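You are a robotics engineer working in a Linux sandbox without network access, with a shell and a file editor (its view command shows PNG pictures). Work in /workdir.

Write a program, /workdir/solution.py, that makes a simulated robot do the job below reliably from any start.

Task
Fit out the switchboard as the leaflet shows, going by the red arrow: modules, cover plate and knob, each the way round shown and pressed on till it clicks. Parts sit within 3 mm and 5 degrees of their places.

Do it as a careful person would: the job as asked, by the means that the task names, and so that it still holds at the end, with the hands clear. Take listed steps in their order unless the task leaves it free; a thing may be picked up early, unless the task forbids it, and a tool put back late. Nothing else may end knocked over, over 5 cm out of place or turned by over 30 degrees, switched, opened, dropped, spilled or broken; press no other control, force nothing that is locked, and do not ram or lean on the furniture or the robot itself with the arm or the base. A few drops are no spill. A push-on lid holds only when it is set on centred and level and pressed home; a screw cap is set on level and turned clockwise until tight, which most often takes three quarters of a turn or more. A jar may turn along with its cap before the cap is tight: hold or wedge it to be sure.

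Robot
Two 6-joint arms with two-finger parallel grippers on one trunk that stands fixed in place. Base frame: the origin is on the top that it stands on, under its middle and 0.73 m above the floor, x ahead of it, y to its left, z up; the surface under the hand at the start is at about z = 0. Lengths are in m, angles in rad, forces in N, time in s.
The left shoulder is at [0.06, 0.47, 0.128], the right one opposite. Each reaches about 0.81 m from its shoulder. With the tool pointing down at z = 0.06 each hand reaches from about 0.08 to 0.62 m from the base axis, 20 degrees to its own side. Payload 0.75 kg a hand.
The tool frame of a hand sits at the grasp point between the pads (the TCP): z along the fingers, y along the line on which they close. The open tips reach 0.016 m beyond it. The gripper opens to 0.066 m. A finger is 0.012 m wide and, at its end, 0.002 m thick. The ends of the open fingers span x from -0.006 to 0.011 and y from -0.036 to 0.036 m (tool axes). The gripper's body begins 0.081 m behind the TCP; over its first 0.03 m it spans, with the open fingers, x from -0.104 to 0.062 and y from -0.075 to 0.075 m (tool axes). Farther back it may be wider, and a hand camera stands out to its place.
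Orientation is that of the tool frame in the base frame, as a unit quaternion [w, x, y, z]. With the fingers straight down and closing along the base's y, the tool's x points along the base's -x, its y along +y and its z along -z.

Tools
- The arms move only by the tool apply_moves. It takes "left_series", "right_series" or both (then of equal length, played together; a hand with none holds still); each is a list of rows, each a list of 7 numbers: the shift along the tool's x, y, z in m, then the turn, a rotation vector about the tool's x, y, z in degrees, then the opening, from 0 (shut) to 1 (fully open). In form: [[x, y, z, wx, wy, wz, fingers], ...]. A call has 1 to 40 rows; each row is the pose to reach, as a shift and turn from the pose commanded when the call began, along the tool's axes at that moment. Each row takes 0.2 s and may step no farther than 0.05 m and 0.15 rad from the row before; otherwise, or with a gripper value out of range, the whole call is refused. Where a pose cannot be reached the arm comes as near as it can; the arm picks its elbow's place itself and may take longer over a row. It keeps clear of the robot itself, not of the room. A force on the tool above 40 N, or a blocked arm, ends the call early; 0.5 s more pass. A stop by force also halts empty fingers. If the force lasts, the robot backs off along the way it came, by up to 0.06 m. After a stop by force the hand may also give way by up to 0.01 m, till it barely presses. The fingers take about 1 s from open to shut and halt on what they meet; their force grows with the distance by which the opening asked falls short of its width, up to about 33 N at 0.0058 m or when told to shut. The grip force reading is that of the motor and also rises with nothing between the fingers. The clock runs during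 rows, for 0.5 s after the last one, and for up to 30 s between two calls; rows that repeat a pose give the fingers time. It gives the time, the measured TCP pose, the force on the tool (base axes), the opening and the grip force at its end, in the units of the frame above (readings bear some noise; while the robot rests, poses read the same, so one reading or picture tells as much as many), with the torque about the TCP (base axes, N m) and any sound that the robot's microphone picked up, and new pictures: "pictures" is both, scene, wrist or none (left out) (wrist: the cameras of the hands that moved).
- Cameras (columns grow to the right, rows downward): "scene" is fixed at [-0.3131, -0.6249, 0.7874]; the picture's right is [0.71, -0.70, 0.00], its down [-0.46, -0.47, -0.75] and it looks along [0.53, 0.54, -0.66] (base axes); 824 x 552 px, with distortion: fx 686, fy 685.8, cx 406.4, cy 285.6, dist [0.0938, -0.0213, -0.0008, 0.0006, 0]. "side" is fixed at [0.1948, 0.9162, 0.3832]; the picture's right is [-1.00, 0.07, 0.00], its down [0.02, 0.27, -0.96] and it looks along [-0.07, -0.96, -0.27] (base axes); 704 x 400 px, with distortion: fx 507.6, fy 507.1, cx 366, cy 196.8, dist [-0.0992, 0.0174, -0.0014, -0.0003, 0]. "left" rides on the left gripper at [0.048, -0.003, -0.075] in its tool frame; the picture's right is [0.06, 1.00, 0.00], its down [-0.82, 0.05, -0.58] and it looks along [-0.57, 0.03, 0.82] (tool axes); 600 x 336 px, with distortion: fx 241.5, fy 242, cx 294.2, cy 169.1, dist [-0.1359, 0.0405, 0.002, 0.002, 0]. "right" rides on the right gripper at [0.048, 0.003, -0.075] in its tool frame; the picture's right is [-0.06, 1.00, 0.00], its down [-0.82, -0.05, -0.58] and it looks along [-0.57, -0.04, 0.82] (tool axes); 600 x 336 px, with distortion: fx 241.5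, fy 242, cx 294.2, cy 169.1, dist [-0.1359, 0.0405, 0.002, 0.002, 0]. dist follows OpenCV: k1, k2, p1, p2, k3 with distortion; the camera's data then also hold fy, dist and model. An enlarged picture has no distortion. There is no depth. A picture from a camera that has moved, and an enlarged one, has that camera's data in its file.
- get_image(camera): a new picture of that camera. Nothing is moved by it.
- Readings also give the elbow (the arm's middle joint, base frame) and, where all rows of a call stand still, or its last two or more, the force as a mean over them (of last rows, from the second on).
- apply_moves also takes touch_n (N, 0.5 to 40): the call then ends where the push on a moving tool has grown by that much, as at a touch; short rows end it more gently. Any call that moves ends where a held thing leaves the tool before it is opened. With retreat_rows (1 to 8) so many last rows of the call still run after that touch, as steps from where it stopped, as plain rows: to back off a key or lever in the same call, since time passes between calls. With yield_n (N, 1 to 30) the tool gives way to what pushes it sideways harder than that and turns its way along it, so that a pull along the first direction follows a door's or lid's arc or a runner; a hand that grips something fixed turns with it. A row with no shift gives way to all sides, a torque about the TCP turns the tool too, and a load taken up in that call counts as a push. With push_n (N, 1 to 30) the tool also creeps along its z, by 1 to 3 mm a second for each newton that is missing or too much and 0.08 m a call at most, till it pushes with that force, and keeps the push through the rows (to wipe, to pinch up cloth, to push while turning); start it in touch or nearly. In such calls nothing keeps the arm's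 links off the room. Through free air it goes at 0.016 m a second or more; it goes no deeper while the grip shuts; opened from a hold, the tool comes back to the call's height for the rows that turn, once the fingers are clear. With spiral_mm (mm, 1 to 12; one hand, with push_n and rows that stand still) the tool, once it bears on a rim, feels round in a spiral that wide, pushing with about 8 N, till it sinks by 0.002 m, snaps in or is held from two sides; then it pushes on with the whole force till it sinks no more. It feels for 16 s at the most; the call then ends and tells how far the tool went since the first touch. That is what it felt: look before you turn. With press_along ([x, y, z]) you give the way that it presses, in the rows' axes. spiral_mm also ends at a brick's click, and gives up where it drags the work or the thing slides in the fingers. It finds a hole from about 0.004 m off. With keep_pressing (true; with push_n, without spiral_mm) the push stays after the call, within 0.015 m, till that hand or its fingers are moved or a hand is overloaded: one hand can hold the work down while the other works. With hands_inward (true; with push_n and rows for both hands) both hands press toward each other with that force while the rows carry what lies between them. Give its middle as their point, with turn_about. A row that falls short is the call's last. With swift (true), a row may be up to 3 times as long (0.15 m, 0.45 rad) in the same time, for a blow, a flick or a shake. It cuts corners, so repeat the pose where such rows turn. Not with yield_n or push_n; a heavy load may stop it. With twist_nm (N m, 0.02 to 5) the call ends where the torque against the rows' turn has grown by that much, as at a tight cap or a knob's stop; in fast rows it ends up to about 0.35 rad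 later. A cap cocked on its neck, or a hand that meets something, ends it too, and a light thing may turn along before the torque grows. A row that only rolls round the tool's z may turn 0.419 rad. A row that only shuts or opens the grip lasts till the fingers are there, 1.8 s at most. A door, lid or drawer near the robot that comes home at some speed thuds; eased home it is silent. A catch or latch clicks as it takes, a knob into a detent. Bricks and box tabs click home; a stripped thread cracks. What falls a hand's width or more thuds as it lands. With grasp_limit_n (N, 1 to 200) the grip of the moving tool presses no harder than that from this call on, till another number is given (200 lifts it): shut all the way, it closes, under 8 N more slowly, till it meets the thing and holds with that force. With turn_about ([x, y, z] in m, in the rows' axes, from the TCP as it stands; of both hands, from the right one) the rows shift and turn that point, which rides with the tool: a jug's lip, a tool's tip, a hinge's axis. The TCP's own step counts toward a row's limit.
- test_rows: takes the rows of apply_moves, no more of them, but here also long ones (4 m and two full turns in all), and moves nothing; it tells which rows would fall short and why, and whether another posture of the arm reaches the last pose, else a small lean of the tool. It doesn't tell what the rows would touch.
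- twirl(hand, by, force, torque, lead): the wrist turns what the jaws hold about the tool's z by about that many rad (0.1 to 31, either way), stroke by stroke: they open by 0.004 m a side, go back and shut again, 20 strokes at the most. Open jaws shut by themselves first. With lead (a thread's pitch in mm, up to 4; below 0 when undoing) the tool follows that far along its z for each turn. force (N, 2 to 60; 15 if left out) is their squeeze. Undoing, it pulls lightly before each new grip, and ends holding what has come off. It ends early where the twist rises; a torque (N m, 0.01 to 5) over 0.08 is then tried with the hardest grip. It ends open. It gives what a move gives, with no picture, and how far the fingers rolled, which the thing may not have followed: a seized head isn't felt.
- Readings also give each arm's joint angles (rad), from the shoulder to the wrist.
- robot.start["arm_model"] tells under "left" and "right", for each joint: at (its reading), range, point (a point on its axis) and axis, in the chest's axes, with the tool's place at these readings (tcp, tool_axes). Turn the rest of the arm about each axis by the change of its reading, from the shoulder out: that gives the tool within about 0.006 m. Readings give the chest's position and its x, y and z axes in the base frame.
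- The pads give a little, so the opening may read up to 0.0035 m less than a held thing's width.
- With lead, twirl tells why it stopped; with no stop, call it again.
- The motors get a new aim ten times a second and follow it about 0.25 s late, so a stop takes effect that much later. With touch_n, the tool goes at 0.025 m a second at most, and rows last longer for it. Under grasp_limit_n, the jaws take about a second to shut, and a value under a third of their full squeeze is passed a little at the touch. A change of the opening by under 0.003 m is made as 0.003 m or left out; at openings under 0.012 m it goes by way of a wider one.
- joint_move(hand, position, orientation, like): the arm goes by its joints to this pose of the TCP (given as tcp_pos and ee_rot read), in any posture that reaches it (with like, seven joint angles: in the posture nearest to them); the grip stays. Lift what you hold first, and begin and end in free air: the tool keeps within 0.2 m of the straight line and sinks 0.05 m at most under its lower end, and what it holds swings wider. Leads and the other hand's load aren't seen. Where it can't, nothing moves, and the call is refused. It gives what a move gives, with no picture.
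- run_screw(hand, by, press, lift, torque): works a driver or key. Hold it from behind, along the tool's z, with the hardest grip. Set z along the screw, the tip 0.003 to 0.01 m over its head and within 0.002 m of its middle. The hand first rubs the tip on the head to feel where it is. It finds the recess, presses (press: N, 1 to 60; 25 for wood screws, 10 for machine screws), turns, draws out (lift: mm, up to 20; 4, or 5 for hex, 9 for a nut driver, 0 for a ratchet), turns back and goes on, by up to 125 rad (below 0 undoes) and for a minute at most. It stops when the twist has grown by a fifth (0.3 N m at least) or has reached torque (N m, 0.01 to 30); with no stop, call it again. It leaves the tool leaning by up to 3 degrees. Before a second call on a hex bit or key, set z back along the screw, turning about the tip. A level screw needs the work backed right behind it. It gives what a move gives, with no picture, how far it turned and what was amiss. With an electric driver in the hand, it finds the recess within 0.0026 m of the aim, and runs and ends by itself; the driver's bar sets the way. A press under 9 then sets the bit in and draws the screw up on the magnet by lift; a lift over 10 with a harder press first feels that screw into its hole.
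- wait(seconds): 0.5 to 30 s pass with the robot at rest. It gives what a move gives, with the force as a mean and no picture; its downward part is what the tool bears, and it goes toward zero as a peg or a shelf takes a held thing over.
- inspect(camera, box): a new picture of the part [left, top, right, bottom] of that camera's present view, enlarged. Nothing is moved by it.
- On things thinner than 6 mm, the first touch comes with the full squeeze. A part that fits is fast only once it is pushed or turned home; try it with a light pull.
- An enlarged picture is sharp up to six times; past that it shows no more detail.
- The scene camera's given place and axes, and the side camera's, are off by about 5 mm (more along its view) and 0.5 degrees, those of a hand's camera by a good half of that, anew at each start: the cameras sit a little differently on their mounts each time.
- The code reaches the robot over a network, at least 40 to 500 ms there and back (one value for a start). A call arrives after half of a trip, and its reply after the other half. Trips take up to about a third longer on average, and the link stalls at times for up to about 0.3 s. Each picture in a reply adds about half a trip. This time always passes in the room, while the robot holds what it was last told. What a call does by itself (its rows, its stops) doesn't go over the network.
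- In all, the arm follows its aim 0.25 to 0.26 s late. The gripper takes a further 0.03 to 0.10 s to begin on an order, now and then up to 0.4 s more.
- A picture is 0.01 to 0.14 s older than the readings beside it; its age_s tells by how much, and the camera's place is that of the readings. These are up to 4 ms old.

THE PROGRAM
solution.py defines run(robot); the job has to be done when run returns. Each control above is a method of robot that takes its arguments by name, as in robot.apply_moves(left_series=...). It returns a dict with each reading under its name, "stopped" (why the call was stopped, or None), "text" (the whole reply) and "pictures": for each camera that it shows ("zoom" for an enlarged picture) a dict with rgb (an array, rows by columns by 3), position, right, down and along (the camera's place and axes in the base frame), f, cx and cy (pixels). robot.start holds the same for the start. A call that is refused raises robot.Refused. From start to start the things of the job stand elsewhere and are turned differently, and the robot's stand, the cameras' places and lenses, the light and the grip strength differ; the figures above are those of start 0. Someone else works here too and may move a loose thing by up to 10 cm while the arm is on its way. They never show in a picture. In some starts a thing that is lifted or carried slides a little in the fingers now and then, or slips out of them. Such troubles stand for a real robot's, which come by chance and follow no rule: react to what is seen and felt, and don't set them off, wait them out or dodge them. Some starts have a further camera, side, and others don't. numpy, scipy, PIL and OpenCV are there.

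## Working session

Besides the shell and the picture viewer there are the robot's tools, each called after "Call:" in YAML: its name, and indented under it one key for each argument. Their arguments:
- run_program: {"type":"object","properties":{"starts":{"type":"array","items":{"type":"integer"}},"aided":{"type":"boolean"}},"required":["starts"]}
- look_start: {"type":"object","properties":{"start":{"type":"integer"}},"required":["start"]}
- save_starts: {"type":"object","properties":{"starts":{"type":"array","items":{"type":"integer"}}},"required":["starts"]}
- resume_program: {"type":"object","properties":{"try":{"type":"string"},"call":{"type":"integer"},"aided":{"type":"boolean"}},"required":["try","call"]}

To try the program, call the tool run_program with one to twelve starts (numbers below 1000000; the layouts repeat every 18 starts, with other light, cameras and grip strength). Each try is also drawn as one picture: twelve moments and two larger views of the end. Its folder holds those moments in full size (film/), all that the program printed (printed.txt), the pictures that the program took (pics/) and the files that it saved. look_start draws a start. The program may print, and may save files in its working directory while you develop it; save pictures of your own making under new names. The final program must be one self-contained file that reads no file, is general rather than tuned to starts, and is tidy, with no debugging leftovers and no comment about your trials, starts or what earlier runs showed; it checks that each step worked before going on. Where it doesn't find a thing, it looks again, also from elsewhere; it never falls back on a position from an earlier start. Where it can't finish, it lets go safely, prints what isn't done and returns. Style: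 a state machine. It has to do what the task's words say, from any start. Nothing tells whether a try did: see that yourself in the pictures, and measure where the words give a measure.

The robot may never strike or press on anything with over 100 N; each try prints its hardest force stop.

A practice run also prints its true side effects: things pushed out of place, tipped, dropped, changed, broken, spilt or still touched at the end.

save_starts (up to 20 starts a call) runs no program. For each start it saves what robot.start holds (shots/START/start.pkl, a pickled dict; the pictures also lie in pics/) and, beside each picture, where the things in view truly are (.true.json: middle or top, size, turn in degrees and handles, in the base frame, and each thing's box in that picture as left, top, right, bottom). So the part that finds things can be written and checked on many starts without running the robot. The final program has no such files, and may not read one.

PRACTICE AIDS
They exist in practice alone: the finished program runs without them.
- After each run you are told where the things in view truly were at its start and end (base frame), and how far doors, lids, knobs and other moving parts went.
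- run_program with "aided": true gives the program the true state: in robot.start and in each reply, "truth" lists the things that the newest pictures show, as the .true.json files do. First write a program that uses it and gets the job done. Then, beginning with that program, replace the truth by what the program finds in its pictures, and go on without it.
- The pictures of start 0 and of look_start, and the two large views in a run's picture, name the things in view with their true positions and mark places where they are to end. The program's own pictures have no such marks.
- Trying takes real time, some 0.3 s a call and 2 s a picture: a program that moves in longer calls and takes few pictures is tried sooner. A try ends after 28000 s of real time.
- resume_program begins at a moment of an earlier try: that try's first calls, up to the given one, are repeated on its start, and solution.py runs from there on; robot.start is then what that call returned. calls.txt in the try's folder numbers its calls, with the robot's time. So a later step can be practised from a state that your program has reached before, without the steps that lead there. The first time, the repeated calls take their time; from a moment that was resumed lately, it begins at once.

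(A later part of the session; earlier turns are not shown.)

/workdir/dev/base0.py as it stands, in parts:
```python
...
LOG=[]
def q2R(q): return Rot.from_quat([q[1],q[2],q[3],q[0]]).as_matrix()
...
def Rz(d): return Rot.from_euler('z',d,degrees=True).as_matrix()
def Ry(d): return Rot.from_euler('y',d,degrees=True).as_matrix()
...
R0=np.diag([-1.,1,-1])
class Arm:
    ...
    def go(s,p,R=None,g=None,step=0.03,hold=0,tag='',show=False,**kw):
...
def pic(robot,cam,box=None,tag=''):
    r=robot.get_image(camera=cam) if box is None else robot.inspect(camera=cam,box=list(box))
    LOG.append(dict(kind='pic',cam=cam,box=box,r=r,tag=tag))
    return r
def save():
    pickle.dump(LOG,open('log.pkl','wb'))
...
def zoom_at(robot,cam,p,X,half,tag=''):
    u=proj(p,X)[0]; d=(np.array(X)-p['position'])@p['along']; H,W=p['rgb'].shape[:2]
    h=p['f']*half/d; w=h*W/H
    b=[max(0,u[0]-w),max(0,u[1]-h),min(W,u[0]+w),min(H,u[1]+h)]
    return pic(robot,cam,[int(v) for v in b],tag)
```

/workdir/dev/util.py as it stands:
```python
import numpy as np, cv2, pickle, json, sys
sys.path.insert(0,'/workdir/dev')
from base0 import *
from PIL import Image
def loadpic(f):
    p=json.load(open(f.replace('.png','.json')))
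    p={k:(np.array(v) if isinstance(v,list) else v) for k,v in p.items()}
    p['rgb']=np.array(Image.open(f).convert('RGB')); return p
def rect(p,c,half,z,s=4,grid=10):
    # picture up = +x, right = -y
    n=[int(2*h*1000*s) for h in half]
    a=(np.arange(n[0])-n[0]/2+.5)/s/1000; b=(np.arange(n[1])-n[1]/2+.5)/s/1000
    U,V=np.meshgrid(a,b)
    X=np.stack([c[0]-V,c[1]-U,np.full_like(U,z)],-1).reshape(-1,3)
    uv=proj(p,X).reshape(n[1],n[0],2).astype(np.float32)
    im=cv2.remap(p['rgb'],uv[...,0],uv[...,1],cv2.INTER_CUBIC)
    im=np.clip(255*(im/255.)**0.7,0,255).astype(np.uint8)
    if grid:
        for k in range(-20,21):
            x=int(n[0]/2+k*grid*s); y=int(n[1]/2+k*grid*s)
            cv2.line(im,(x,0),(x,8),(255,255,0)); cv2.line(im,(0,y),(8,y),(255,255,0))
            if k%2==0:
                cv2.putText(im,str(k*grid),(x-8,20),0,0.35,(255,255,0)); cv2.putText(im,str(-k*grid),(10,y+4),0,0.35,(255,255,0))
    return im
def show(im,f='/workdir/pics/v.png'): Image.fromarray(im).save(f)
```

View /workdir/pics/v.png

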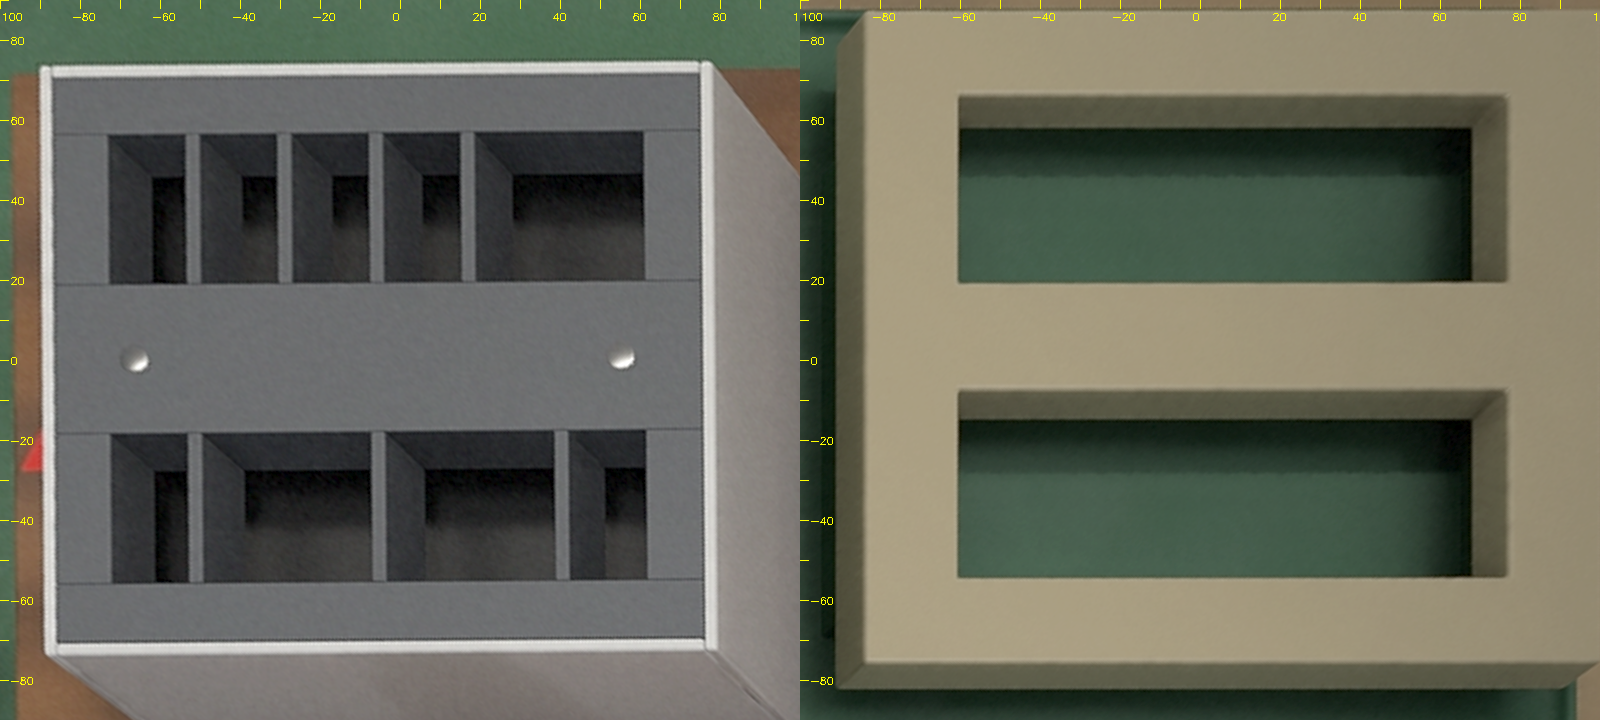

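```bash
cd /workdir; cat > dev/kin0.py <<'EOF'
from util import *
J=[0,1,3,4,5,6]
class Kin:
    def __init__(s,m,chest):
        s.at=np.array(m['at'])[J]; s.pt=np.array(m['point'])[J]+chest; s.ax=np.array(m['axis'])[J]; s.ax/=np.linalg.norm(s.ax,axis=1)[:,None]
        s.p=np.array(m['tcp'])+chest; s.R=Rot.from_matrix(np.array(m['tool_axes']).T).as_matrix(); s.rng=np.array(m['range'])[J]
    def fk(s,q):
        R=np.eye(3); t=np.zeros(3); A=[];P=[]
        for a,p,d in zip(s.ax,s.pt,q-s.at):
            A.append(R@a); P.append(R@p+t)
            Rj=cv2.Rodrigues(a*d)[0]; t=t+R@(p-Rj@p); R=R@Rj
        p=R@s.p+t; A=np.array(A); P=np.array(P)
        return p,R@s.R,np.vstack([np.cross(A,p-P).T,A.T])
    def ik(s,p,R,q):
        q=q.copy()
        for i in range(30):
            p0,R0_,Jm=s.fk(q); e=np.r_[p-p0,Rot.from_matrix(R@R0_.T).as_rotvec()]
            q+=np.linalg.solve(Jm.T@Jm+1e-8*np.eye(6),Jm.T@e)
            if abs(e).max()<1e-7: break
        return q
EOF
python3 -c "
import sys; sys.path.insert(0,'dev')
from kin0 import *
np.set_printoptions(suppress=True,linewidth=200)
st=pickle.load(open('shots/5/start.pkl','rb'))
K=Kin(st['arm_model']['left'],np.array(st['chest position']))
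L=pickle.load(open('runs/003_start5/log.pkl','rb'))
for e in L:
    if e['kind']=='move' and e['hand']=='left':
        r=e['r']; q=np.array(r['left_joint angles'])[J]
        p,R,_=K.fk(q); qm=K.ik(np.array(r['left_tcp_pos']),q2R(r['left_ee_rot']),q); qc=K.ik(e['p'],e['R'],q)
        print(((p-r['left_tcp_pos'])*1e3).round(1), 'q',(q*1e3).round(0),'qc-q',((qc-q)*1e3).round(1),((qm-q)*1e3).round(1))
"
```

```text
[-0.2  0.  -0. ] q [ 730. -333. 1944.    2. 1539. -312.] qc-q [ -0.3 -10.    5.8  -2.3  -3.3  -6.4] [ 0.2  0.6 -0.6 -0.6  0.3 -1.6]
[ 0.1 -0.4 -0.4] q [ 915. -204. 2150.   -5. 1185. -651.] qc-q [-2.1 10.   5.   4.5 -3.6 -7.7] [-0.9 -1.9  0.4  0.6  1.3  0.7]
[-0.6 -0.  -0.4] q [ 929.  -87. 2257.   -5.  962. -639.] qc-q [-2.5  7.9  3.6  4.4 -1.1 -5.9] [-1.6 -0.5 -1.  -0.1  0.3  0.3]
[-0.1 -0.1 -0. ] q [ 929. -216. 2065.   -5. 1307. -639.] qc-q [ -2.5 -10.4 -18.7   4.5  15.5  -6.1] [ 0.2  2.1 -2.1 -1.3  3.4  0.9]
[ 0.1 -0.2  0. ] q [1319.  456. 1028.   -9. 1665. -257.] qc-q [ -6.1   8.2 -22.1   8.8   7.4  -1.9] [-0.4 -0.7  1.1  1.1 -0.1  0.3]
[-0.4  0.3 -0.6] q [1227.  447. 1374.  -10. 1346. -342.] qc-q [ -4.9 -29.6   9.3   9.7  -4.2  -7.6] [-0.5 -0.7 -0.9  0.  -0.8 -0.9]
[-0.4 -0.1 -0.1] q [1227.  445. 1377.  -10. 1342. -344.] qc-q [ -6.9 -26.4   4.4   9.7   0.5  -7.6] [-0.4 -0.8  1.  -0.9 -1.3 -1.4]
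[ 0.2  0.1 -0.2] q [1223.  445. 1377.  -10. 1342. -347.] qc-q [ -4.9 -25.2   2.5   9.7   1.2  -6.6] [ 0.9 -0.8  0.6 -1.  -1.  -1. ]
[ 0.3 -0.   0.1] q [1220.  443. 1377.  -10. 1342. -351.] qc-q [ -3.9 -22.1   0.6   9.7   1.9  -4.6] [ 1.1  0.1  0.3 -1.   0.4  0.1]
[ 0.3 -0.1 -0.1] q [1220.  443. 1377.  -10. 1342. -351.] qc-q [ -5.9 -20.9  -1.3   9.7   2.7  -6.6] [ 1.  -0.4  0.4 -1.   0.7  0.1]
[ 0.5  0.1 -0.3] q [1216.  443. 1377.  -10. 1344. -353.] qc-q [ -3.9 -19.6  -3.3   9.7   1.4  -6.6] [ 1.5 -1.4  1.3 -1.1 -1.2 -1.5]
[ 0.1 -0.2 -0.1] q [1216.  442. 1377.  -10. 1344. -354.] qc-q [ -5.9 -17.4  -5.2   9.7   2.1  -7.6] [ 0.5 -1.1  1.5 -1.1 -0.7 -1.5]
[ 0.  -0.2  0.3] q [1216.  442. 1375.  -10. 1346. -354.] qc-q [ -3.9 -18.6  -1.3   9.7  -0.6  -5.6] [ 0.4 -0.5  1.9 -1.1 -1.6 -1.6]
[-0.1 -0.1 -0. ] q [1216.  442. 1375.  -10. 1346. -354.] qc-q [ -1.9 -19.9   0.7   9.7  -1.3  -3.6] [ 0.3 -0.3  0.5 -1.1 -0.5 -1.7]
[-0.1 -0.1 -0.2] q [1216.  442. 1375.  -10. 1346. -354.] qc-q [  0.1 -21.1   2.6   9.7  -2.1  -1.6] [-0.5 -1.1  1.   0.7 -1.1 -1.5]
[-0.1 -0.2 -0.5] q [1216.  442. 1375.  -10. 1346. -353.] qc-q [  2.1 -22.2   4.5   9.7  -2.8  -0.6] [-0.6 -1.7  0.9  0.8 -0.4 -1.2]
[ 0.4 -0.2  0.4] q [1218.  440. 1375.  -10. 1346. -351.] qc-q [  2.1 -21.4   6.4   9.7  -3.5  -0.6] [ 0.2 -0.2  1.9  0.8 -0.7 -0.4]
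[ 0.2 -0.1 -0.1] q [1220.  440. 1377.  -10. 1346. -349.] qc-q [  2.1 -22.6   6.3   9.7  -4.2  -0.6] [ 0.8 -0.7  0.7 -1.  -0.2  0.6]
[-0.5  0.1 -0.5] q [1222.  440. 1381.  -10. 1346. -349.] qc-q [ -0.7 -25.8   7.5   9.7  -6.2  -1.3] [-0.9 -1.  -0.1 -0.1 -1.3  0.7]
[-0.5 -0.  -0.3] q [1222.  438. 1384.  -10. 1344. -349.] qc-q [ -1.4 -27.    9.6   9.7  -6.1  -2.1] [-0.9 -0.7  0.1 -0.1 -0.7  0.7]
[-0.4 -0.2 -0.2] q [1222.  436. 1386.  -10. 1342. -349.] qc-q [ -2.1 -28.2  12.7   9.7  -6.   -2.8] [-0.6 -1.2  1.4 -1.  -1.4  1.3]
[-0.5 -0.4  0.4] q [1222.  431. 1395.  -10. 1337. -349.] qc-q [ -2.9 -26.4   8.8   9.7  -2.9  -3.6] [-1.2  0.8  0.  -0.1  0.8  0.6]
[-0.3 -0.5 -0.2] q [1222.  428. 1401.  -10. 1335. -349.] qc-q [ -3.6 -26.6   7.9   9.7  -2.8  -4.3] [-0.8 -0.9  0.9 -0.1  0.6  0.9]
[-0.2 -0.5 -0.3] q [1222.  424. 1407.  -10. 1333. -349.] qc-q [ -4.4 -25.8   6.9   9.7  -2.6  -5. ] [-0.6 -1.2  0.9 -0.1  1.   1.1]
[-0.2 -0.4  0.3] q [1222.  422. 1408.  -10. 1333. -349.] qc-q [ -3.6 -20.6   0.9   9.7  -0.8  -4.3] [-0.7  0.4  0.4 -0.1  0.8  1. ]
[-0.2 -0.5  0.1] q [1222.  422. 1408.  -10. 1333. -349.] qc-q [ -2.9 -17.4  -4.2   9.7   1.1  -3.6] [-0.4 -1.3  2.5 -1.  -1.4  1.6]
[-0.2 -0.4 -0.2] q [1222.  422. 1408.  -10. 1333. -349.] qc-q [ -2.1 -14.2  -9.3   9.7   3.   -2.8] [-0.3 -1.2  1.4 -1.  -0.3  1.6]
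[-0.4 -0.2 -0.2] q [1222.  422. 1407.  -10. 1333. -349.] qc-q [ -1.4 -11.  -13.4   9.7   4.9  -2.1] [-0.7  0.1 -0.9 -1.   1.5  1.3]
[-0.6 -0.  -0.3] q [1222.  422. 1403.  -10. 1335. -349.] qc-q [ -0.7  -7.8 -14.5   9.7   4.8  -1.3] [-0.8 -0.7 -0.  -0.9 -0.9  1. ]
[-0.3 -0.3 -0.4] q [1222.  422. 1396.  -10. 1339. -349.] qc-q [  0.1  -4.6 -12.7   9.7   2.8  -0.6] [-0.9 -1.7  1.3  0.1 -0.9  0.7]
[-0.2 -0.5 -0.4] q [1222.  422. 1395.  -10. 1340. -349.] qc-q [  0.1  -5.4 -13.8   9.7   4.7  -0.6] [-0.  -2.1  2.  -1.7 -0.3  2. ]
[-0.5 -0.5  0.1] q [1222.  421. 1393.  -10. 1344. -349.] qc-q [  0.1  -5.2 -14.    9.7   3.7  -0.6] [-1.3  0.5 -0.4 -0.   2.   0.3]
[-0.4 -0.3  0.1] q [1222.  421. 1389.  -10. 1347. -349.] qc-q [  0.1  -6.  -12.2   9.7   3.6  -0.6] [-1.4  0.   0.2  1.   0.2 -0.1]
[-0.4 -0.3  0.3] q [1222.  421. 1382.  -10. 1353. -349.] qc-q [ 0.1 -6.7 -7.3  9.7  0.6 -0.6] [-1.  -0.5  2.   0.1 -1.8  0.4]
[-0.4 -0.2  0.1] q [1222.  421. 1382.  -10. 1353. -349.] qc-q [ 0.1 -6.  -5.2  9.7 -2.4 -0.6] [-0.9 -0.4  1.   0.1 -1.   0.5]
[-0.3 -0.3  0.3] q [1222.  421. 1381.  -10. 1353. -349.] qc-q [ 0.1 -5.2 -2.   9.7 -5.3 -0.6] [-0.8  0.2  0.8  0.2 -0.3  0.7]
[-0.4  0.1  0. ] q [1222.  421. 1381.  -10. 1351. -349.] qc-q [ 0.1 -4.4  0.2  9.7 -6.3 -0.6] [-0.5  1.3 -2.1 -0.7  1.6  1.1]
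[-0.4 -0.2 -0.4] q [1222.  422. 1381.  -10. 1347. -349.] qc-q [ 0.1 -4.6  2.3  9.7 -5.2 -0.6] [-0.6 -0.8  0.1 -0.6  0.1  1. ]
[ 0.2 -0.2 -0.4] q [1316.  791.  490. -110. 2183. -305.] qc-q [-66013.5  48422.7  49649.4 210638.1 -42907.8 -81667.5] [ 0.4 -1.   0.5 -0.6  0.9 -0.7]
[ 0.1 -0.1 -0.2] q [ 552. -333. 2229.  176. 1159. -564.] qc-q [ 177.7   -8.6 -380.4 -176.3  476.5  245.6] [-0.3 -0.7  0.1 -0.1  0.6  1.7]
```

```bash
mkdir -p /workdir/src; cd /workdir; cat > src/a_geometry.py <<'EOF'
import itertools

import cv2
import numpy as np
from scipy.ndimage import gaussian_filter1d
from scipy.spatial.transform import Rotation

MM = 1e-3
DEG = np.pi / 180
EX, EY, EZ = np.eye(3)


# ---------------------------------------------------------------- geometry

def rot(vector):
    return cv2.Rodrigues(np.asarray(vector, float))[0]


def rotvec(matrix):
    return Rotation.from_matrix(matrix).as_rotvec()


def pose(turn=None, place=(0, 0, 0)):
    T = np.eye(4)
    if turn is not None:
        T[:3, :3] = turn
    T[:3, 3] = place
    return T


def shift(x=0.0, y=0.0, z=0.0):
    return pose(place=(x, y, z))


def spin(axis, angle):
    return pose(rot(np.asarray(axis) * angle))


def inv(T):
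    return pose(T[:3, :3].T, -T[:3, :3].T @ T[:3, 3])


def move(T, points):
    return np.asarray(points) @ T[:3, :3].T + T[:3, 3]


def moved(T, by):
    """T shifted by a vector in the frame that it is given in."""
    return pose(T[:3, :3], T[:3, 3] + by)


def nudge(T, twist):
    """T shifted and turned about its own origin, along the outer frame's axes."""
    return pose(rot(twist[3:]) @ T[:3, :3], T[:3, 3] + twist[:3])


def gap(start, end):
    """The twist for which nudge(start, twist) is end."""
    return np.r_[end[:3, 3] - start[:3, 3], rotvec(end[:3, :3] @ start[:3, :3].T)]


def norm(vector):
    return float(np.linalg.norm(vector))


def unit(vectors):
    vectors = np.asarray(vectors, float)
    return vectors / np.maximum(np.linalg.norm(vectors, axis=-1, keepdims=True), 1e-12)


def dots(a, b):
    return np.einsum("...i,...i->...", a, b)


def wrap(angle):
    return (angle + np.pi) % (2 * np.pi) - np.pi


def heading(vector):
    return float(np.arctan2(vector[1], vector[0]))
EOF
cat > src/b_shapes.py <<'EOF'


# ------------------------------------------------------------------ shapes

class Shape:
    """What a thing looks like: points on its edges, and boxes that hide what is behind them.

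    Sizes are given in mm. The axes are those of the leaflet: x to the right, y along the arrow, z up.
    An edge's sign says whether the picture gets darker (-1) or lighter (+1) outward; 0 is any change.
    """

    def __init__(self, spacing):
        self.spacing = spacing
        self.boxes = []
        self.rows = []
        self.tags = []

    def add(self, point, along, out, face, sign, weight, tag, other=(0, 0, 0), radius=0.0):
        self.rows.append([*np.multiply(point, MM), *along, *out, *face, *other, radius * MM, sign, weight])
        self.tags.append(tag)

    def line(self, start, end, out, face, sign, weight=1.0, tag="", other=(0, 0, 0), radius=0.0, inset=0.8):
        start, end = np.array(start, float), np.array(end, float)
        length = norm(end - start)
        along = (end - start) / length
        inset = min(inset + radius, length / 3)
        for at in np.linspace(inset, length - inset, max(2, int(length / self.spacing) + 1)):
            self.add(start + along * at, along, out, face, sign, weight, tag, other, radius)

    def polygon(self, corners, sign, weight=1.0, tag=""):
        """A flat mark that faces up; its corners run anticlockwise."""
        corners = np.array(corners, float)
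        face = unit(np.cross(corners[1] - corners[0], corners[2] - corners[1]))
        for start, end in zip(corners, np.roll(corners, -1, 0)):
            self.line(start, end, unit(np.cross(end - start, face)), face, sign, weight, tag)

    def rectangle(self, x, y, width, length, z, sign, weight=1.0, tag=""):
        self.polygon([(x + i * width / 2, y + j * length / 2, z) for i, j in ((-1, -1), (1, -1), (1, 1), (-1, 1))],
                     sign, weight, tag)

    def circle(self, x, y, radius, z, sign, weight=1.0, tag=""):
        count = max(8, int(2 * np.pi * radius / self.spacing))
        for angle in np.arange(count) * 2 * np.pi / count:
            out = np.array([np.cos(angle), np.sin(angle), 0])
            self.add(np.array([x, y, z]) + radius * out, np.cross(EZ, out), out, EZ, sign, weight, tag)

    def solid(self, low, high):
        self.boxes.append(np.array([low, high], float) * MM)

    def block(self, width, length, bottom, top, radius, sign, weight=1.0, tag="", skip_top=False):
        """A box with rounded edges, each of which counts where it is part of the outline."""
        low, high = np.array([-width / 2, -length / 2, bottom]), np.array([width / 2, length / 2, top])
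        self.solid(low + 0.3 * radius, high - 0.3 * radius)
        axes = np.eye(3)
        for axis in range(3):
            a, b = [k for k in range(3) if k != axis]
            for i, j in itertools.product((-1, 1), repeat=2):
                if skip_top and b == 2 and j == 1:
                    continue
                start = low.copy()
                start[a], start[b] = (high if i > 0 else low)[a], (high if j > 0 else low)[b]
                end = start.copy()
                end[axis] = high[axis]
                self.line(start, end, i * axes[a], j * axes[b], sign, weight, tag, i * axes[a], radius)

    def close(self):
        table = np.array(self.rows)
        self.point, self.along, self.out, self.face, self.other = (table[:, k:k + 3] for k in range(0, 15, 3))
        self.radius, self.sign, self.weight = table[:, 15:].T
        self.tags = np.array(self.tags)
        return self

    def outline(self, eye):
        """Which edge points face an eye (given in the shape's frame), where they lie and which way is out."""
        ray = unit(eye - self.point)
        front, side = dots(self.face, ray), dots(self.other, ray)
        cornered = self.other.any(axis=1)
        seen = np.where(cornered, front * side < 0, front > 0.15)
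        across = unit(np.cross(self.along, ray))
        across *= np.sign(dots(across, np.where(cornered[:, None], self.face + self.other, self.out)))[:, None]
        point = self.point + self.radius[:, None] * (across - self.face - self.other)
        return seen, point, across


def hidden(eye, points, boxes, margin=0.0):
    """Which points have one of the boxes between them and the eye."""
    blocked = np.zeros(len(points), bool)
    ray = points - eye
    ray = np.where(np.abs(ray) < 1e-9, 1e-9, ray)
    reach = 1 - (0.7 * MM + 2 * margin) / np.linalg.norm(ray, axis=1)
    for low, high in boxes:
        a, b = (low - margin - eye) / ray, (high + margin - eye) / ray
        enter, leave = np.minimum(a, b).max(axis=1), np.maximum(a, b).min(axis=1)
        blocked |= (enter < leave) & (enter < reach) & (leave > 0)
    return blocked
EOF
cat > src/c_vision.py <<'EOF'


# ------------------------------------------------------------------ vision

def lookup(image, uv):
    """The image's values at any array of pixel positions."""
    flat = np.asarray(uv, np.float32).reshape(-1, 2)
    count = len(flat)
    flat = np.vstack([flat, np.zeros((-count % 1024, 2), np.float32)]).reshape(-1, 1024, 2)
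    values = cv2.remap(image, flat, None, cv2.INTER_LINEAR, borderMode=cv2.BORDER_REPLICATE)
    return values.reshape(-1, *image.shape[2:])[:count].reshape(*uv.shape[:-1], *image.shape[2:])


class Picture:
    """A picture with its lens. It works in the camera's frame."""

    def __init__(self, data):
        self.rgb = np.asarray(data["rgb"])
        self.size = np.array(self.rgb.shape[1::-1])
        self.focal = np.array([data["f"], data.get("fy", data["f"])], float)
        self.centre = np.array([data["cx"], data["cy"]], float)
        self.distortion = np.array(data.get("dist", np.zeros(5)), float)
        axes = np.column_stack([data["right"], data["down"], data["along"]])
        self.read_pose = pose(Rotation.from_matrix(axes).as_matrix(), data["position"])
        self.smooth = cv2.GaussianBlur(self.rgb.astype(np.float32), (0, 0), 0.8)
        self.blind = np.zeros(self.rgb.shape[:2], np.float32)
        self.slopes = {}

    def project(self, points):
        points = np.asarray(points, float)
        flat = points[..., :2] / np.maximum(points[..., 2:], 1e-3)
        if self.distortion.any():
            k1, k2, p1, p2, k3 = self.distortion
            x, y = flat[..., 0], flat[..., 1]
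            r2 = np.minimum(x * x + y * y, 3.5)
            radial = 1 + r2 * (k1 + r2 * (k2 + r2 * k3))
            flat = np.stack([x * radial + 2 * p1 * x * y + p2 * (r2 + 2 * x * x),
                             y * radial + 2 * p2 * x * y + p1 * (r2 + 2 * y * y)], axis=-1)
        return flat * self.focal + self.centre

    def rays(self, uv):
        flat = (np.asarray(uv, float).reshape(-1, 1, 2) - self.centre) / self.focal
        flat = cv2.undistortPointsIter(flat, np.eye(3), self.distortion, None, None, (cv2.TERM_CRITERIA_COUNT, 20, 0))
        return np.c_[flat.reshape(-1, 2), np.ones(len(flat))]

    def shows(self, uv, border=3):
        inside = ((uv >= border) & (uv < self.size - 1 - border)).all(axis=-1)
        return inside & (lookup(self.blind, uv) < 0.5)

    def slope(self, blur):
        """The gradients of log brightness, to the right and down, for each colour."""
        if blur not in self.slopes:
            level = cv2.GaussianBlur(np.log(self.smooth + DARK), (0, 0), blur)
            self.slopes[blur] = [cv2.Sobel(level, cv2.CV_32F, *way, scale=blur / 3.2) for way in ((1, 0), (0, 1))]
        return self.slopes[blur]


DARK = 25.0


class Edges:
    """The edge points of a shape that a picture shows when the shape has the pose T in its camera's frame."""

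    def __init__(self, picture, shape, T, others=(), limit=None):
        eye = inv(T)[:3, 3]
        seen, point, across = shape.outline(eye)
        index = np.flatnonzero(seen)
        index = index[~hidden(eye, point[index], shape.boxes)]
        self.facing = len(index)
        points = move(T, point[index])
        clear = (points[:, 2] > 0.02) & picture.shows(picture.project(points)) if len(index) else np.zeros(0, bool)
        for other, place in others:
            back = inv(place)
            clear &= ~hidden(back[:3, 3], move(back, points), other.boxes, 1.2 * MM)
        index = index[clear]
        if limit and len(index) > limit:
            index = index[np.linspace(0, len(index) - 1, limit).astype(int)]
        self.index, self.local, self.across = index, point[index], across[index]
        self.along, self.sign, self.weight = shape.along[index], shape.sign[index], shape.weight[index]
        self.picture = picture

    def __len__(self):
        return len(self.index)

    def image(self, T):
        """Their pixels and outward normals."""
        uv, ahead, outside = (self.picture.project(move(T, self.local + step))
                              for step in (0, self.along * 1e-4, self.across * 1e-4))
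        normal = unit(ahead - uv)[:, ::-1] * [1, -1]
        return uv, normal * np.sign(dots(normal, outside - uv))[:, None]

    def measure(self, T, reach):
        """How far along its normal the picture's edge lies from each point, and how strong it is."""
        uv, normal = self.image(T)
        steps = np.arange(-np.ceil(reach) - 4, np.ceil(reach) + 4.01, 0.5)
        line = uv[:, None] + steps[:, None] * normal[:, None]
        aside = normal[:, None, ::-1] * [1, -1]
        profile = sum(lookup(self.picture.smooth, line + k * aside) for k in (-1.5, 0, 1.5)) / 3
        change = gaussian_filter1d(profile, 1.4, axis=1, order=1) * 7
        change /= gaussian_filter1d(profile, 8, axis=1).mean(axis=2, keepdims=True) + DARK
        response = np.where(self.sign[:, None] == 0, np.sqrt((change ** 2).mean(axis=2)),
                            change.mean(axis=2) * self.sign[:, None])
        peak = np.zeros(response.shape, bool)
        peak[:, 1:-1] = (response[:, 1:-1] >= response[:, :-2]) & (response[:, 1:-1] > response[:, 2:])
        peak &= (np.abs(steps) <= reach) & (response > 0)
        merit = np.where(peak, np.sqrt(np.abs(response)) * np.exp(-0.5 * (steps / (0.7 * reach)) ** 2), 0)
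        rows, best = np.arange(len(uv)), np.clip(merit.argmax(axis=1), 1, len(steps) - 2)
        before, at, after = (response[rows, best + k] for k in (-1, 0, 1))
        offset = steps[best] + 0.5 * np.clip(0.5 * (after - before) / np.maximum(2 * at - before - after, 1e-6), -1, 1)
        found = merit.max(axis=1) > 0
        return uv, normal, np.where(found, offset, 0), np.where(found, at, 0)

    def jacobian(self, T, uv, normal):
        arms = self.local @ T[:3, :3].T
        points = arms + T[:3, 3]
        linear = np.stack([dots(self.picture.project(points + 1e-5 * axis) - uv, normal) / 1e-5
                           for axis in np.eye(3)], axis=1)
        return np.c_[linear, np.cross(arms, linear)]


def stiffness(shifts, turns, axes=None):
    """How firmly a pose is held: the inverse variances for these spreads (mm, degrees) along the axes."""
    spread = np.r_[np.multiply(shifts, MM) * np.ones(3), np.multiply(turns, DEG) * np.ones(3)]
    frame = np.kron(np.eye(2), np.eye(3) if axes is None else axes)
    return frame @ np.diag(spread ** -2.0) @ frame.T


class Fit:
    """A shape's pose in a camera's frame, refined until its edges lie on those of the pictures.

    quality is the share of its edge points that found an edge, seen the share of them in view,
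    and firmness the inverse covariance of the pose.
    """

    def __init__(self, pictures, shape, T, hold, reaches, others=(), anchor=None, limit=400):
        anchor = T if anchor is None else anchor
        self.quality = self.seen = self.count = 0
        self.firmness = hold
        self.pose = T
        for reach in reaches:
            rows, offsets, weights, strengths, widths = [], [], [], [], []
            for picture in pictures:
                edges = Edges(picture, shape, T, others, limit)
                if len(edges) < 4:
                    continue
                depth = np.median(move(T, edges.local)[:, 2])
                width = max(2.0, reach * MM * picture.focal[0] / depth)
                uv, normal, offset, strength = edges.measure(T, width)
                rows.append(edges.jacobian(T, uv, normal))
                offsets.append(offset)
                weights.append(edges.weight)
                strengths.append(strength)
                widths.append(np.full(len(edges), width))
                self.seen = max(self.seen, len(edges) / min(edges.facing, limit))
            if not rows:
                self.quality = 0
                return
            rows, offsets, weights, strengths, widths = map(np.concatenate, (rows, offsets, weights, strengths, widths))
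            trust = weights * np.clip((strengths - 0.03) / 0.15, 0, 1)
            step, left = np.zeros(6), offsets
            for scale in (0.6, 0.4, 0.3, 0.25, 0.25):
                weighed = rows.T * (trust / (1 + (left / (scale * widths)) ** 2) ** 2) / PIXEL_NOISE ** 2
                self.firmness = weighed @ rows + hold
                step = np.linalg.solve(self.firmness, weighed @ offsets + hold @ gap(T, anchor))
                left = offsets - rows @ step
            self.pose = T = nudge(T, step)
        self.count = len(offsets)
        self.quality = float(np.sum(trust * np.exp(-(left / (0.6 * widths)) ** 2)) / weights.sum())


PIXEL_NOISE = 1.5


def score_poses(edges, turns, places, blur):
    """How well each of many poses (in the camera's frame) lays the edge points on edges of the picture."""
    picture = edges.picture
    uv, ahead, outside = (picture.project(np.einsum("hij,nj->hni", turns, edges.local + step) + places[:, None])
                          for step in (0, edges.along * 1e-4, edges.across * 1e-4))
    normal = unit(ahead - uv)[..., ::-1] * [1, -1]
    normal *= np.sign(dots(normal, outside - uv))[..., None]
    right, down = (lookup(image, uv) for image in picture.slope(blur))
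    change = right * normal[..., :1] + down * normal[..., 1:]
    askew = np.abs((right * normal[..., 1:] - down * normal[..., :1]).mean(axis=-1))
    response = np.where(edges.sign == 0, np.abs(change).mean(axis=-1), change.mean(axis=-1) * edges.sign)
    response = np.tanh((response - 0.5 * askew) / 0.3) * picture.shows(uv)
    return response @ edges.weight / edges.weight.sum()
EOF
cat > dev/t1.py <<'EOF'
import sys; sys.path.insert(0,'/workdir/dev')
import pickle, time, glob
from PIL import Image
src=''.join(open(f).read() for f in sorted(glob.glob('/workdir/src/[a-c]_*.py')))
exec(src)
np.set_printoptions(suppress=True,linewidth=200,precision=2)
def make_base(W=168,L=148,wall=3,row=37,sl=37.4,pitch=23,div=3.6,H=35,bw=250,bl=210,zr=0):
    s=Shape(4.0)
    s.rectangle(0,0,W-2*wall,L-2*wall,zr,+1,1,'rimin')
    s.rectangle(0,0,W,L,zr,-1,0.7,'rimout')
    for y,ws in ((row,[1,1,1,1,2]),(-row,[1,2,2,1])):
        x=-3*pitch
        for w in ws:
            s.rectangle(x+w*pitch/2,y,w*pitch-div,sl,0,+1,1,'slot'); x+=w*pitch
    s.solid([-W/2+1,-L/2+1,-H],[W/2-1,L/2-1,-1])
    return s.close()
def draw(pic,items,scale=1):
    im=np.clip(255*(pic.rgb/255.)**0.7,0,255).astype(np.uint8)
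    if scale!=1: im=cv2.resize(im,None,fx=scale,fy=scale,interpolation=cv2.INTER_CUBIC)
    for it in items:
        shape,T=it[:2]; e=Edges(pic,shape,T,it[2] if len(it)>2 else ())
        if len(e)==0: continue
        uv,n=e.image(T)
        for u,s in zip(uv,e.sign):
            cv2.circle(im,tuple((((u+.5)*scale-.5)*16).astype(int)),14,{1:(255,255,0),-1:(255,0,255),0:(0,255,255)}[int(s)],-1,cv2.LINE_AA,4)
    return im
def grid(ims,cols=3,f='/workdir/pics/v.png'):
    h=max(i.shape[0] for i in ims); w=max(i.shape[1] for i in ims); rows=(len(ims)+cols-1)//cols
    W=np.zeros((h*rows,w*cols,3),np.uint8)
    for k,i in enumerate(ims): W[k//cols*h:k//cols*h+i.shape[0],k%cols*w:k%cols*w+i.shape[1]]=i
    Image.fromarray(W).save(f)
def find_base(p,shape,T0):
    e=Edges(p,shape,T0,limit=150)
    g=np.array(list(itertools.product(np.arange(-8,8.1,.8),np.arange(-8,8.1,.8),np.arange(-6,6.1,2))))*DEG
    Rs=Rotation.from_rotvec(g).as_matrix()
    piv=np.array([0,-0.03,0.07])
    sc=score_poses(e,Rs@T0[:3,:3],Rs@(T0[:3,3]-piv)+piv,2.5)
    best=None
    for k in np.argsort(-sc)[:12]:
        T=pose(Rs[k]@T0[:3,:3],Rs[k]@(T0[:3,3]-piv)+piv)
        f=Fit([p],shape,T,stiffness(20,5),(5,4,3,2,1.5,1))
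        if best is None or f.quality>best.quality: best=f
    return best
if __name__=='__main__':
    L=pickle.load(open('/workdir/runs/004_start4/log.pkl','rb'))
    B=make_base(); TW=pose(rot(EZ*-90*DEG),[0.184,0.005,0.059]); ims=[]; out=[]
    for i,e in enumerate(L):
        if e['kind']=='move' and e['tag']=='base':
            h=e['hand']; p=Picture(e['r']['pictures'][h]); z=Picture(L[i+1]['r']['pictures']['zoom'])
            t=time.time()
            f=find_base(p,B,inv(p.read_pose)@TW); f2=Fit([p,z],B,f.pose,stiffness(20,5),(1,.7,.5,.5))
            true=TW@inv(f2.pose)
            tool=pose(Rotation.from_quat(np.roll(e['r'][h+'_ee_rot'],-1)).as_matrix(),e['r'][h+'_tcp_pos'])
            tt=true@inv(p.read_pose)@tool
            d=gap(tool,tt)
            print(h,e['p'],'q %.2f %.2f'%(f.quality,f2.quality),'tcp',d[:3]/MM,'rot',d[3:]/DEG,'tool axes',tool[:3,:3].T@d[3:]/DEG,'%.1fs'%(time.time()-t))
            ims.append(draw(z,[(B,f2.pose)])); out.append((h,e['r'],L[i+1]['r'],f2.pose))
    grid(ims[:6])
    pickle.dump(out,open('/workdir/dev/basefits.pkl','wb'))
EOF
python3 dev/t1.py
```

```text
left [0.18 0.03 0.2 ] q 0.91 0.80 tcp [ 1.68 -0.23 -0.64] rot [ 1.95 -2.01 -0.08] tool axes [-1.96  1.95 -0.45] 0.8s
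left [0.18 0.1  0.15] q 0.83 0.57 tcp [ 3.08  2.7  -2.68] rot [ 1.13 -1.82 -0.66] tool axes [-1.84  1.12  0.61] 0.6s
left [0.22 0.05 0.12] q 0.71 0.52 tcp [ 3.    2.62 -1.97] rot [ 1.71 -1.56 -0.86] tool axes [-1.58  1.71  0.84] 0.7s
left [0.15 0.05 0.12] q 0.73 0.62 tcp [ 2.71  2.26 -3.04] rot [ 1.19 -1.88 -0.65] tool axes [-1.9  1.2  0.6] 0.8s
left [0.15 0.   0.12] q 0.75 0.58 tcp [ 2.95  1.08 -3.1 ] rot [ 1.79 -1.76 -0.69] tool axes [-1.77  1.78  0.69] 0.7s
left [0.22 0.   0.12] q 0.72 0.67 tcp [ 2.4   1.3  -2.38] rot [ 1.78 -1.82 -0.64] tool axes [-1.83  1.78  0.63] 0.7s
left [0.2  0.08 0.17] q 0.75 0.69 tcp [ 3.79  2.83 -3.11] rot [ 1.15 -1.94 -0.58] tool axes [-2.19 -0.54  0.55] 0.8s
left [0.2  0.03 0.17] q 0.82 0.76 tcp [ 1.56  3.4  -2.09] rot [ 1.09 -1.79 -0.42] tool axes [-0.52  2.03  0.41] 0.6s
right [ 0.26 -0.26  0.22] q 0.78 0.78 tcp [-5.25  0.26 -8.75] rot [ 3.23  1.46 -2.06] tool axes [-1.47 -3.21  2.09] 0.6s
right [ 0.26 -0.24  0.1 ] q 0.72 0.71 tcp [-1.91  2.83 -6.61] rot [ 2.48  1.44 -2.83] tool axes [-1.45 -2.44  2.86] 0.6s
right [ 0.18 -0.03  0.2 ] q 0.94 0.85 tcp [ 0.45 -0.31 -4.27] rot [ 1.11  2.85 -1.24] tool axes [-3.08 -1.12  0.43] 0.6s
right [ 0.18 -0.1   0.15] q 0.86 0.63 tcp [-1.92  2.02 -4.7 ] rot [ 1.63  2.61 -2.22] tool axes [-2.67 -1.62  2.16] 0.6s
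right [ 0.22 -0.05  0.12] q 0.77 0.66 tcp [-0.83  2.56 -4.76] rot [ 1.55  2.43 -2.2 ] tool axes [-2.47 -1.53  2.17] 0.6s
right [ 0.15 -0.05  0.12] q 0.75 0.71 tcp [-1.76  1.8  -4.08] rot [ 1.22  2.69 -2.33] tool axes [-2.75 -1.22  2.26] 0.6s
```

View /workdir/pics/v.png

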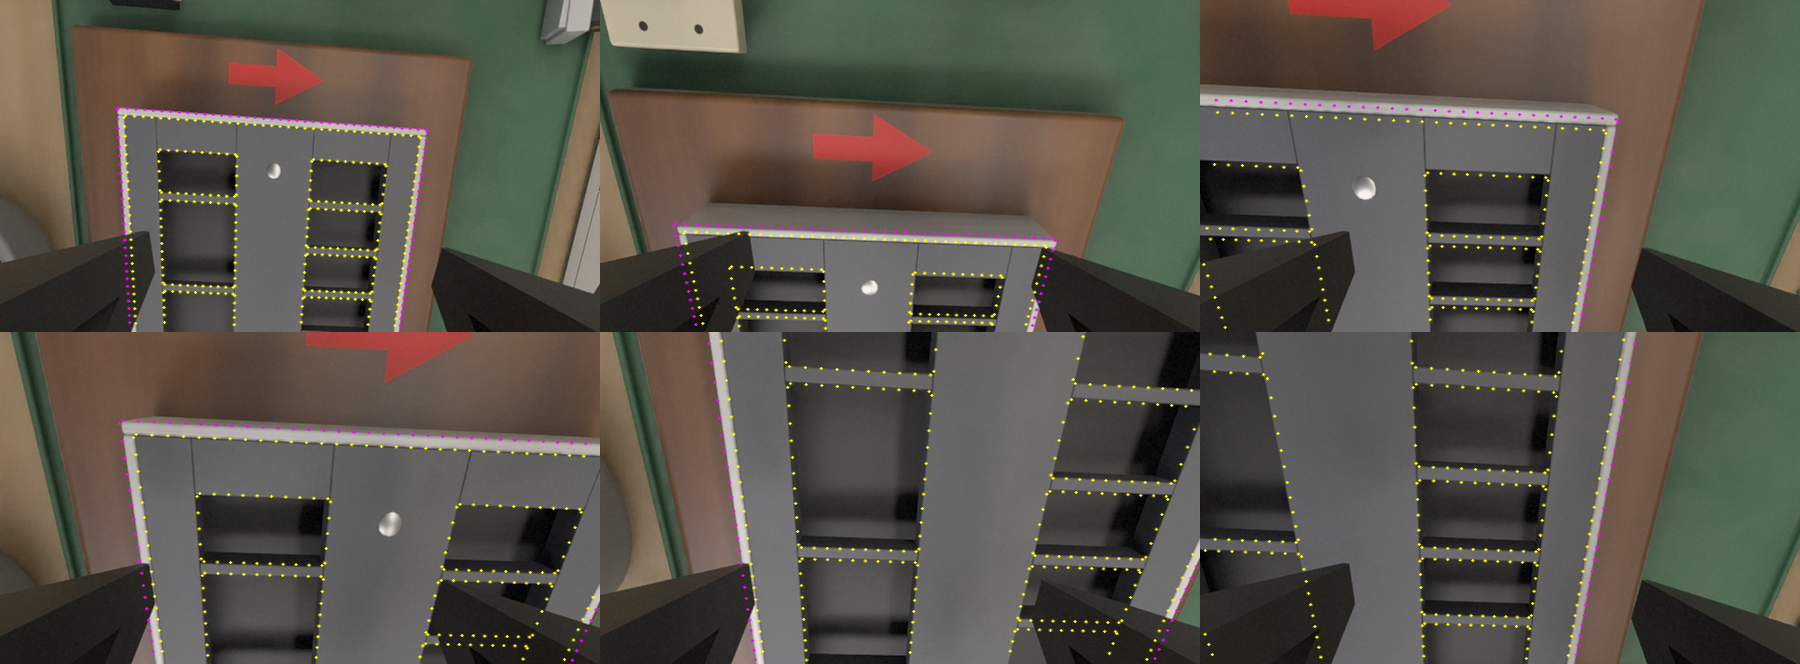

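```bash
cd /workdir; cat dev/base0.py > solution.py; cat >> solution.py <<'EOF'
def run(robot):
    L=Arm(robot,'left'); Rr=Arm(robot,'right')
    LOG.append(dict(kind='start',r=robot.start))
    P=robot.start['pictures']
    for A,s in ((L,1),(Rr,-1)):
        A.go([0.36,0.46*s,0.07],R0@Ry(-20))
        for g in (1.0,0.68,0.4,0.15,0.0):
            A.go(A.p,g=g,hold=6,pictures='wrist',tag='finger')
            pic(robot,A.n,[180,70,420,204],'finger')
        A.go([0.3,0.4*s,0.16],R0,g=1.0)
    T={t['name']+str(i):t for i,t in enumerate(robot.start['truth'])}
    def views(A,nm,X,yaws):
        X=np.array(X)
        for yaw,back in yaws:
            R=Rz(yaw)@R0
            r=A.go(X+[0,0,0.075]+R[:,0]*back,R,pictures='wrist',tag=nm)
            zoom_at(robot,A.n,r['pictures'][A.n],X,0.04,nm)
            LOG[-1]['X']=X
    views(L,'ind',[0.314,0.305,0.02],[(-20,0.04),(-80,0.04),(-130,0.04)])
    views(L,'blank',[0.229,0.305,0.02],[(-130,0.04),(-80,0.04),(-20,0.04)])
    views(L,'sw',[0.229,0.245,0.02],[(0,0.04),(-70,0.05),(-140,0.04)])
    views(L,'sock',[0.139,0.26,0.02],[(-140,0.04),(-70,0.05),(0,0.04)])
    views(L,'reg',[0.139,0.18,0.02],[(-30,0.04),(-80,0.05),(-140,0.04)])
    Rr.go([0.15,-0.25,0.16],Rz(60)@R0)
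    views(Rr,'chg',[0.109,-0.18,0.02],[(40,0.04),(90,0.05),(140,0.04)])
    views(Rr,'knob',[t for t in T.values() if 'knob' in t['name']][0]['centre'],[(140,0.04),(90,0.05),(40,0.04)])
    for p,R in [([0.264,-0.30,0.2],Rz(90)@R0),([0.264,-0.30,0.15],Rz(90)@R0@Ry(15)),([0.2,-0.26,0.2],Rz(20)@R0),([0.264,-0.245,0.06],Rz(90)@R0)]:
        Rr.go(p,R,pictures='wrist',tag='plate')
        pic(robot,'right',[120,0,480,200],'plate')
    save()
EOF
```

```text
(no output)
```

Call:
run_program:
  starts: [3]
  aided: true

```text
start 3: the program ran to its end; ended at 87 s after 75 calls; force stops 0; side effects: none; picture: runs/005_start3/film.png
truly, at the start (base frame, m): switchboard base middle [0.184, 0.005, 0.032], turned -90.0 degrees; white switch module middle [0.314, 0.185, 0.021], turned -90.0 degrees; white switch module middle [0.314, 0.245, 0.021], turned -90.0 degrees; white switch module middle [0.229, 0.185, 0.021], turned -90.0 degrees; white switch module middle [0.229, 0.245, 0.021], turned -90.0 degrees; red indicator module middle [0.314, 0.305, 0.021], turned -90.0 degrees; grey blank module middle [0.229, 0.305, 0.019], turned -90.0 degrees; white socket module middle [0.139, 0.26, 0.019], turned -90.0 degrees; black charger module middle [0.109, -0.18, 0.019], turned -90.0 degrees; cream regulator module middle [0.139, 0.18, 0.025], turned -90.0 degrees; gold cover plate middle [0.264, -0.245, 0.021], turned -90.0 degrees; black regulator knob middle [0.109, -0.265, 0.012], turned -90.0 degrees
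truly, at the end (base frame, m): switchboard base middle [0.184, 0.005, 0.032], turned -90.0 degrees; white switch module middle [0.314, 0.185, 0.021], turned -90.0 degrees; white switch module middle [0.314, 0.245, 0.021], turned -90.0 degrees; white switch module middle [0.229, 0.185, 0.021], turned -90.0 degrees; white switch module middle [0.229, 0.245, 0.021], turned -90.0 degrees; red indicator module middle [0.314, 0.305, 0.021], turned -90.0 degrees; grey blank module middle [0.229, 0.305, 0.019], turned -90.0 degrees; white socket module middle [0.139, 0.26, 0.019], turned -90.0 degrees; black charger module middle [0.109, -0.18, 0.019], turned -90.0 degrees; cream regulator module middle [0.139, 0.18, 0.025], turned -90.0 degrees; gold cover plate middle [0.264, -0.245, 0.021], turned -90.0 degrees; black regulator knob middle [0.109, -0.265, 0.012], turned -90.0 degrees; green parts tray middle [0.214, 0.0, 0.008], turned -90.0 degrees; switchboard leaflet middle [0.484, 0.019, 0.133], turned -89.0 degrees
4] F [4.8, -2.8, 0.3] w 0.066 None
blank left cmd [0.1914 0.3187 0.095 ] err mm [ 2.3  0.3 -0.5] deg [ 0.41 -0.31 -0.04] F [1.5, -1.1, 0.1] w 0.066 None
sw left cmd [0.189 0.245 0.095] err mm [-0.1  6.1 -2.1] deg [ 1.03 -0.11  0.11] F [-1.9, 4.3, -0.9] w 0.066 None
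sw left cmd [0.2119 0.292  0.095 ] err mm [ 1.9 -1.5 -1.1] deg [ 0.79 -0.27  0.11] F [3.9, -5.3, -0.3] w 0.066 None
sw left cmd [0.2596 0.2707 0.095 ] err mm [-1.5  2.7 -1.3] deg [ 0.59 -0.27  0.13] F [-3.1, 4.2, -1.3] w 0.066 None
sock left cmd [0.1696 0.2857 0.095 ] err mm [ 4.3 -1.1 -0.3] deg [ 0.34 -0.61 -0.01] F [2.6, -4.1, -1.0] w 0.066 None
sock left cmd [0.1219 0.307  0.095 ] err mm [ 3.1 -1.5 -0.6] deg [ 0.3  -0.77 -0.05] F [2.7, -3.8, 0.0] w 0.066 None
sock left cmd [0.099 0.26  0.095] err mm [ 1.4  4.1 -3. ] deg [ 1.03 -0.69  0.  ] F [-0.2, 4.2, -1.4] w 0.066 None
reg left cmd [0.1044 0.2    0.095 ] err mm [ 2.2  4.8 -4.1] deg [ 1.02 -0.63  0.45] F [0.1, 4.6, -1.2] w 0.066 None
reg left cmd [0.1303 0.2292 0.095 ] err mm [ 2.4 -0.9 -2.6] deg [ 1.02 -0.56  0.3 ] F [1.3, -5.9, -0.6] w 0.066 None
reg left cmd [0.1696 0.2057 0.095 ] err mm [ 0.4  3.5 -2.8] deg [ 1.03 -0.48 -0.01] F [-1.4, 4.7, -1.3] w 0.066 None
 right cmd [ 0.15 -0.25  0.16] err mm [ 0.3 -5.3 -4. ] deg [-1.15 -0.53 -0.41] F [-0.9, -3.7, -2.1] w 0.066 None
chg right cmd [ 0.0784 -0.2057  0.095 ] err mm [ 4.7 -2.3 -1.2] deg [-0.2  -0.8  -0.12] F [1.1, 0.4, 2.0] w 0.066 None
chg right cmd [ 0.109 -0.23   0.095] err mm [ 2.7 -0.7 -3.6] deg [-0.89 -0.89 -0.32] F [1.6, 5.5, 0.0] w 0.066 None
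chg right cmd [ 0.1396 -0.2057  0.095 ] err mm [ 1.6 -3.9 -3.7] deg [-1.07 -0.59  0.12] F [-1.4, -5.0, -1.2] w 0.066 None
knob right cmd [ 0.1396 -0.2907  0.087 ] err mm [ 3.3 -0.3 -1.9] deg [-0.56 -0.53  0.01] F [0.8, 3.3, 0.1] w 0.066 None
knob right cmd [ 0.109 -0.315  0.087] err mm [ 3.2 -0.1 -1.3] deg [-0.24 -0.89  0.16] F [1.2, 4.3, -1.2] w 0.066 None
knob right cmd [ 0.0784 -0.2907  0.087 ] err mm [ 3.1 -5.9 -3.9] deg [-1.03 -0.86 -0.01] F [0.0, -3.6, -0.5] w 0.066 None
plate right cmd [ 0.264 -0.3    0.2  ] err mm [-2.7 -0.5 -2.7] deg [-0.73 -0.41 -0.16] F [-3.1, -2.3, -2.8] w 0.066 None
plate right cmd [ 0.264 -0.3    0.15 ] err mm [ 1.1 -0.5  1.8] deg [ 0.13 -0.74 -0.07] F [0.8, 0.3, 2.8] w 0.066 None
plate right cmd [ 0.2  -0.26  0.2 ] err mm [ 1.9 -1.7 -4.1] deg [-1.49 -0.15 -0.08] F [2.4, 2.2, 0.0] w 0.066 None
plate right cmd [ 0.264 -0.245  0.06 ] err mm [ 2.3 -0.5  2.1] deg [-0.24 -0.73  0.  ] F [0.2, 0.9, 2.5] w 0.066 None
```

```bash
cd /workdir; cat > dev/t2.py <<'EOF'
from t1 import *
L=pickle.load(open('/workdir/runs/005_start3/log.pkl','rb'))
F=[(e,L[i+1]) for i,e in enumerate(L) if e['kind']=='move' and e['tag']=='finger']
ims=[]
for e,z in F[:5]:
    h=e['hand']; print(e['r'][h+'_width'])
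g=lambda a:np.clip(255*(a/255.)**0.5,0,255).astype(np.uint8)
for k in (0,1,2):
    e,z=F[k]; ims.append(g(e['r']['pictures']['left']['rgb']))
for k in (0,1,2):
    e,z=F[k]; ims.append(g(z['r']['pictures']['zoom']['rgb']))
for k in (3,4,6):
    e,z=F[k]; ims.append(g(z['r']['pictures']['zoom']['rgb']))
grid(ims)
EOF
cd dev; python3 t2.py
```

```text
0.066
0.045
0.026
0.01
0.0
```

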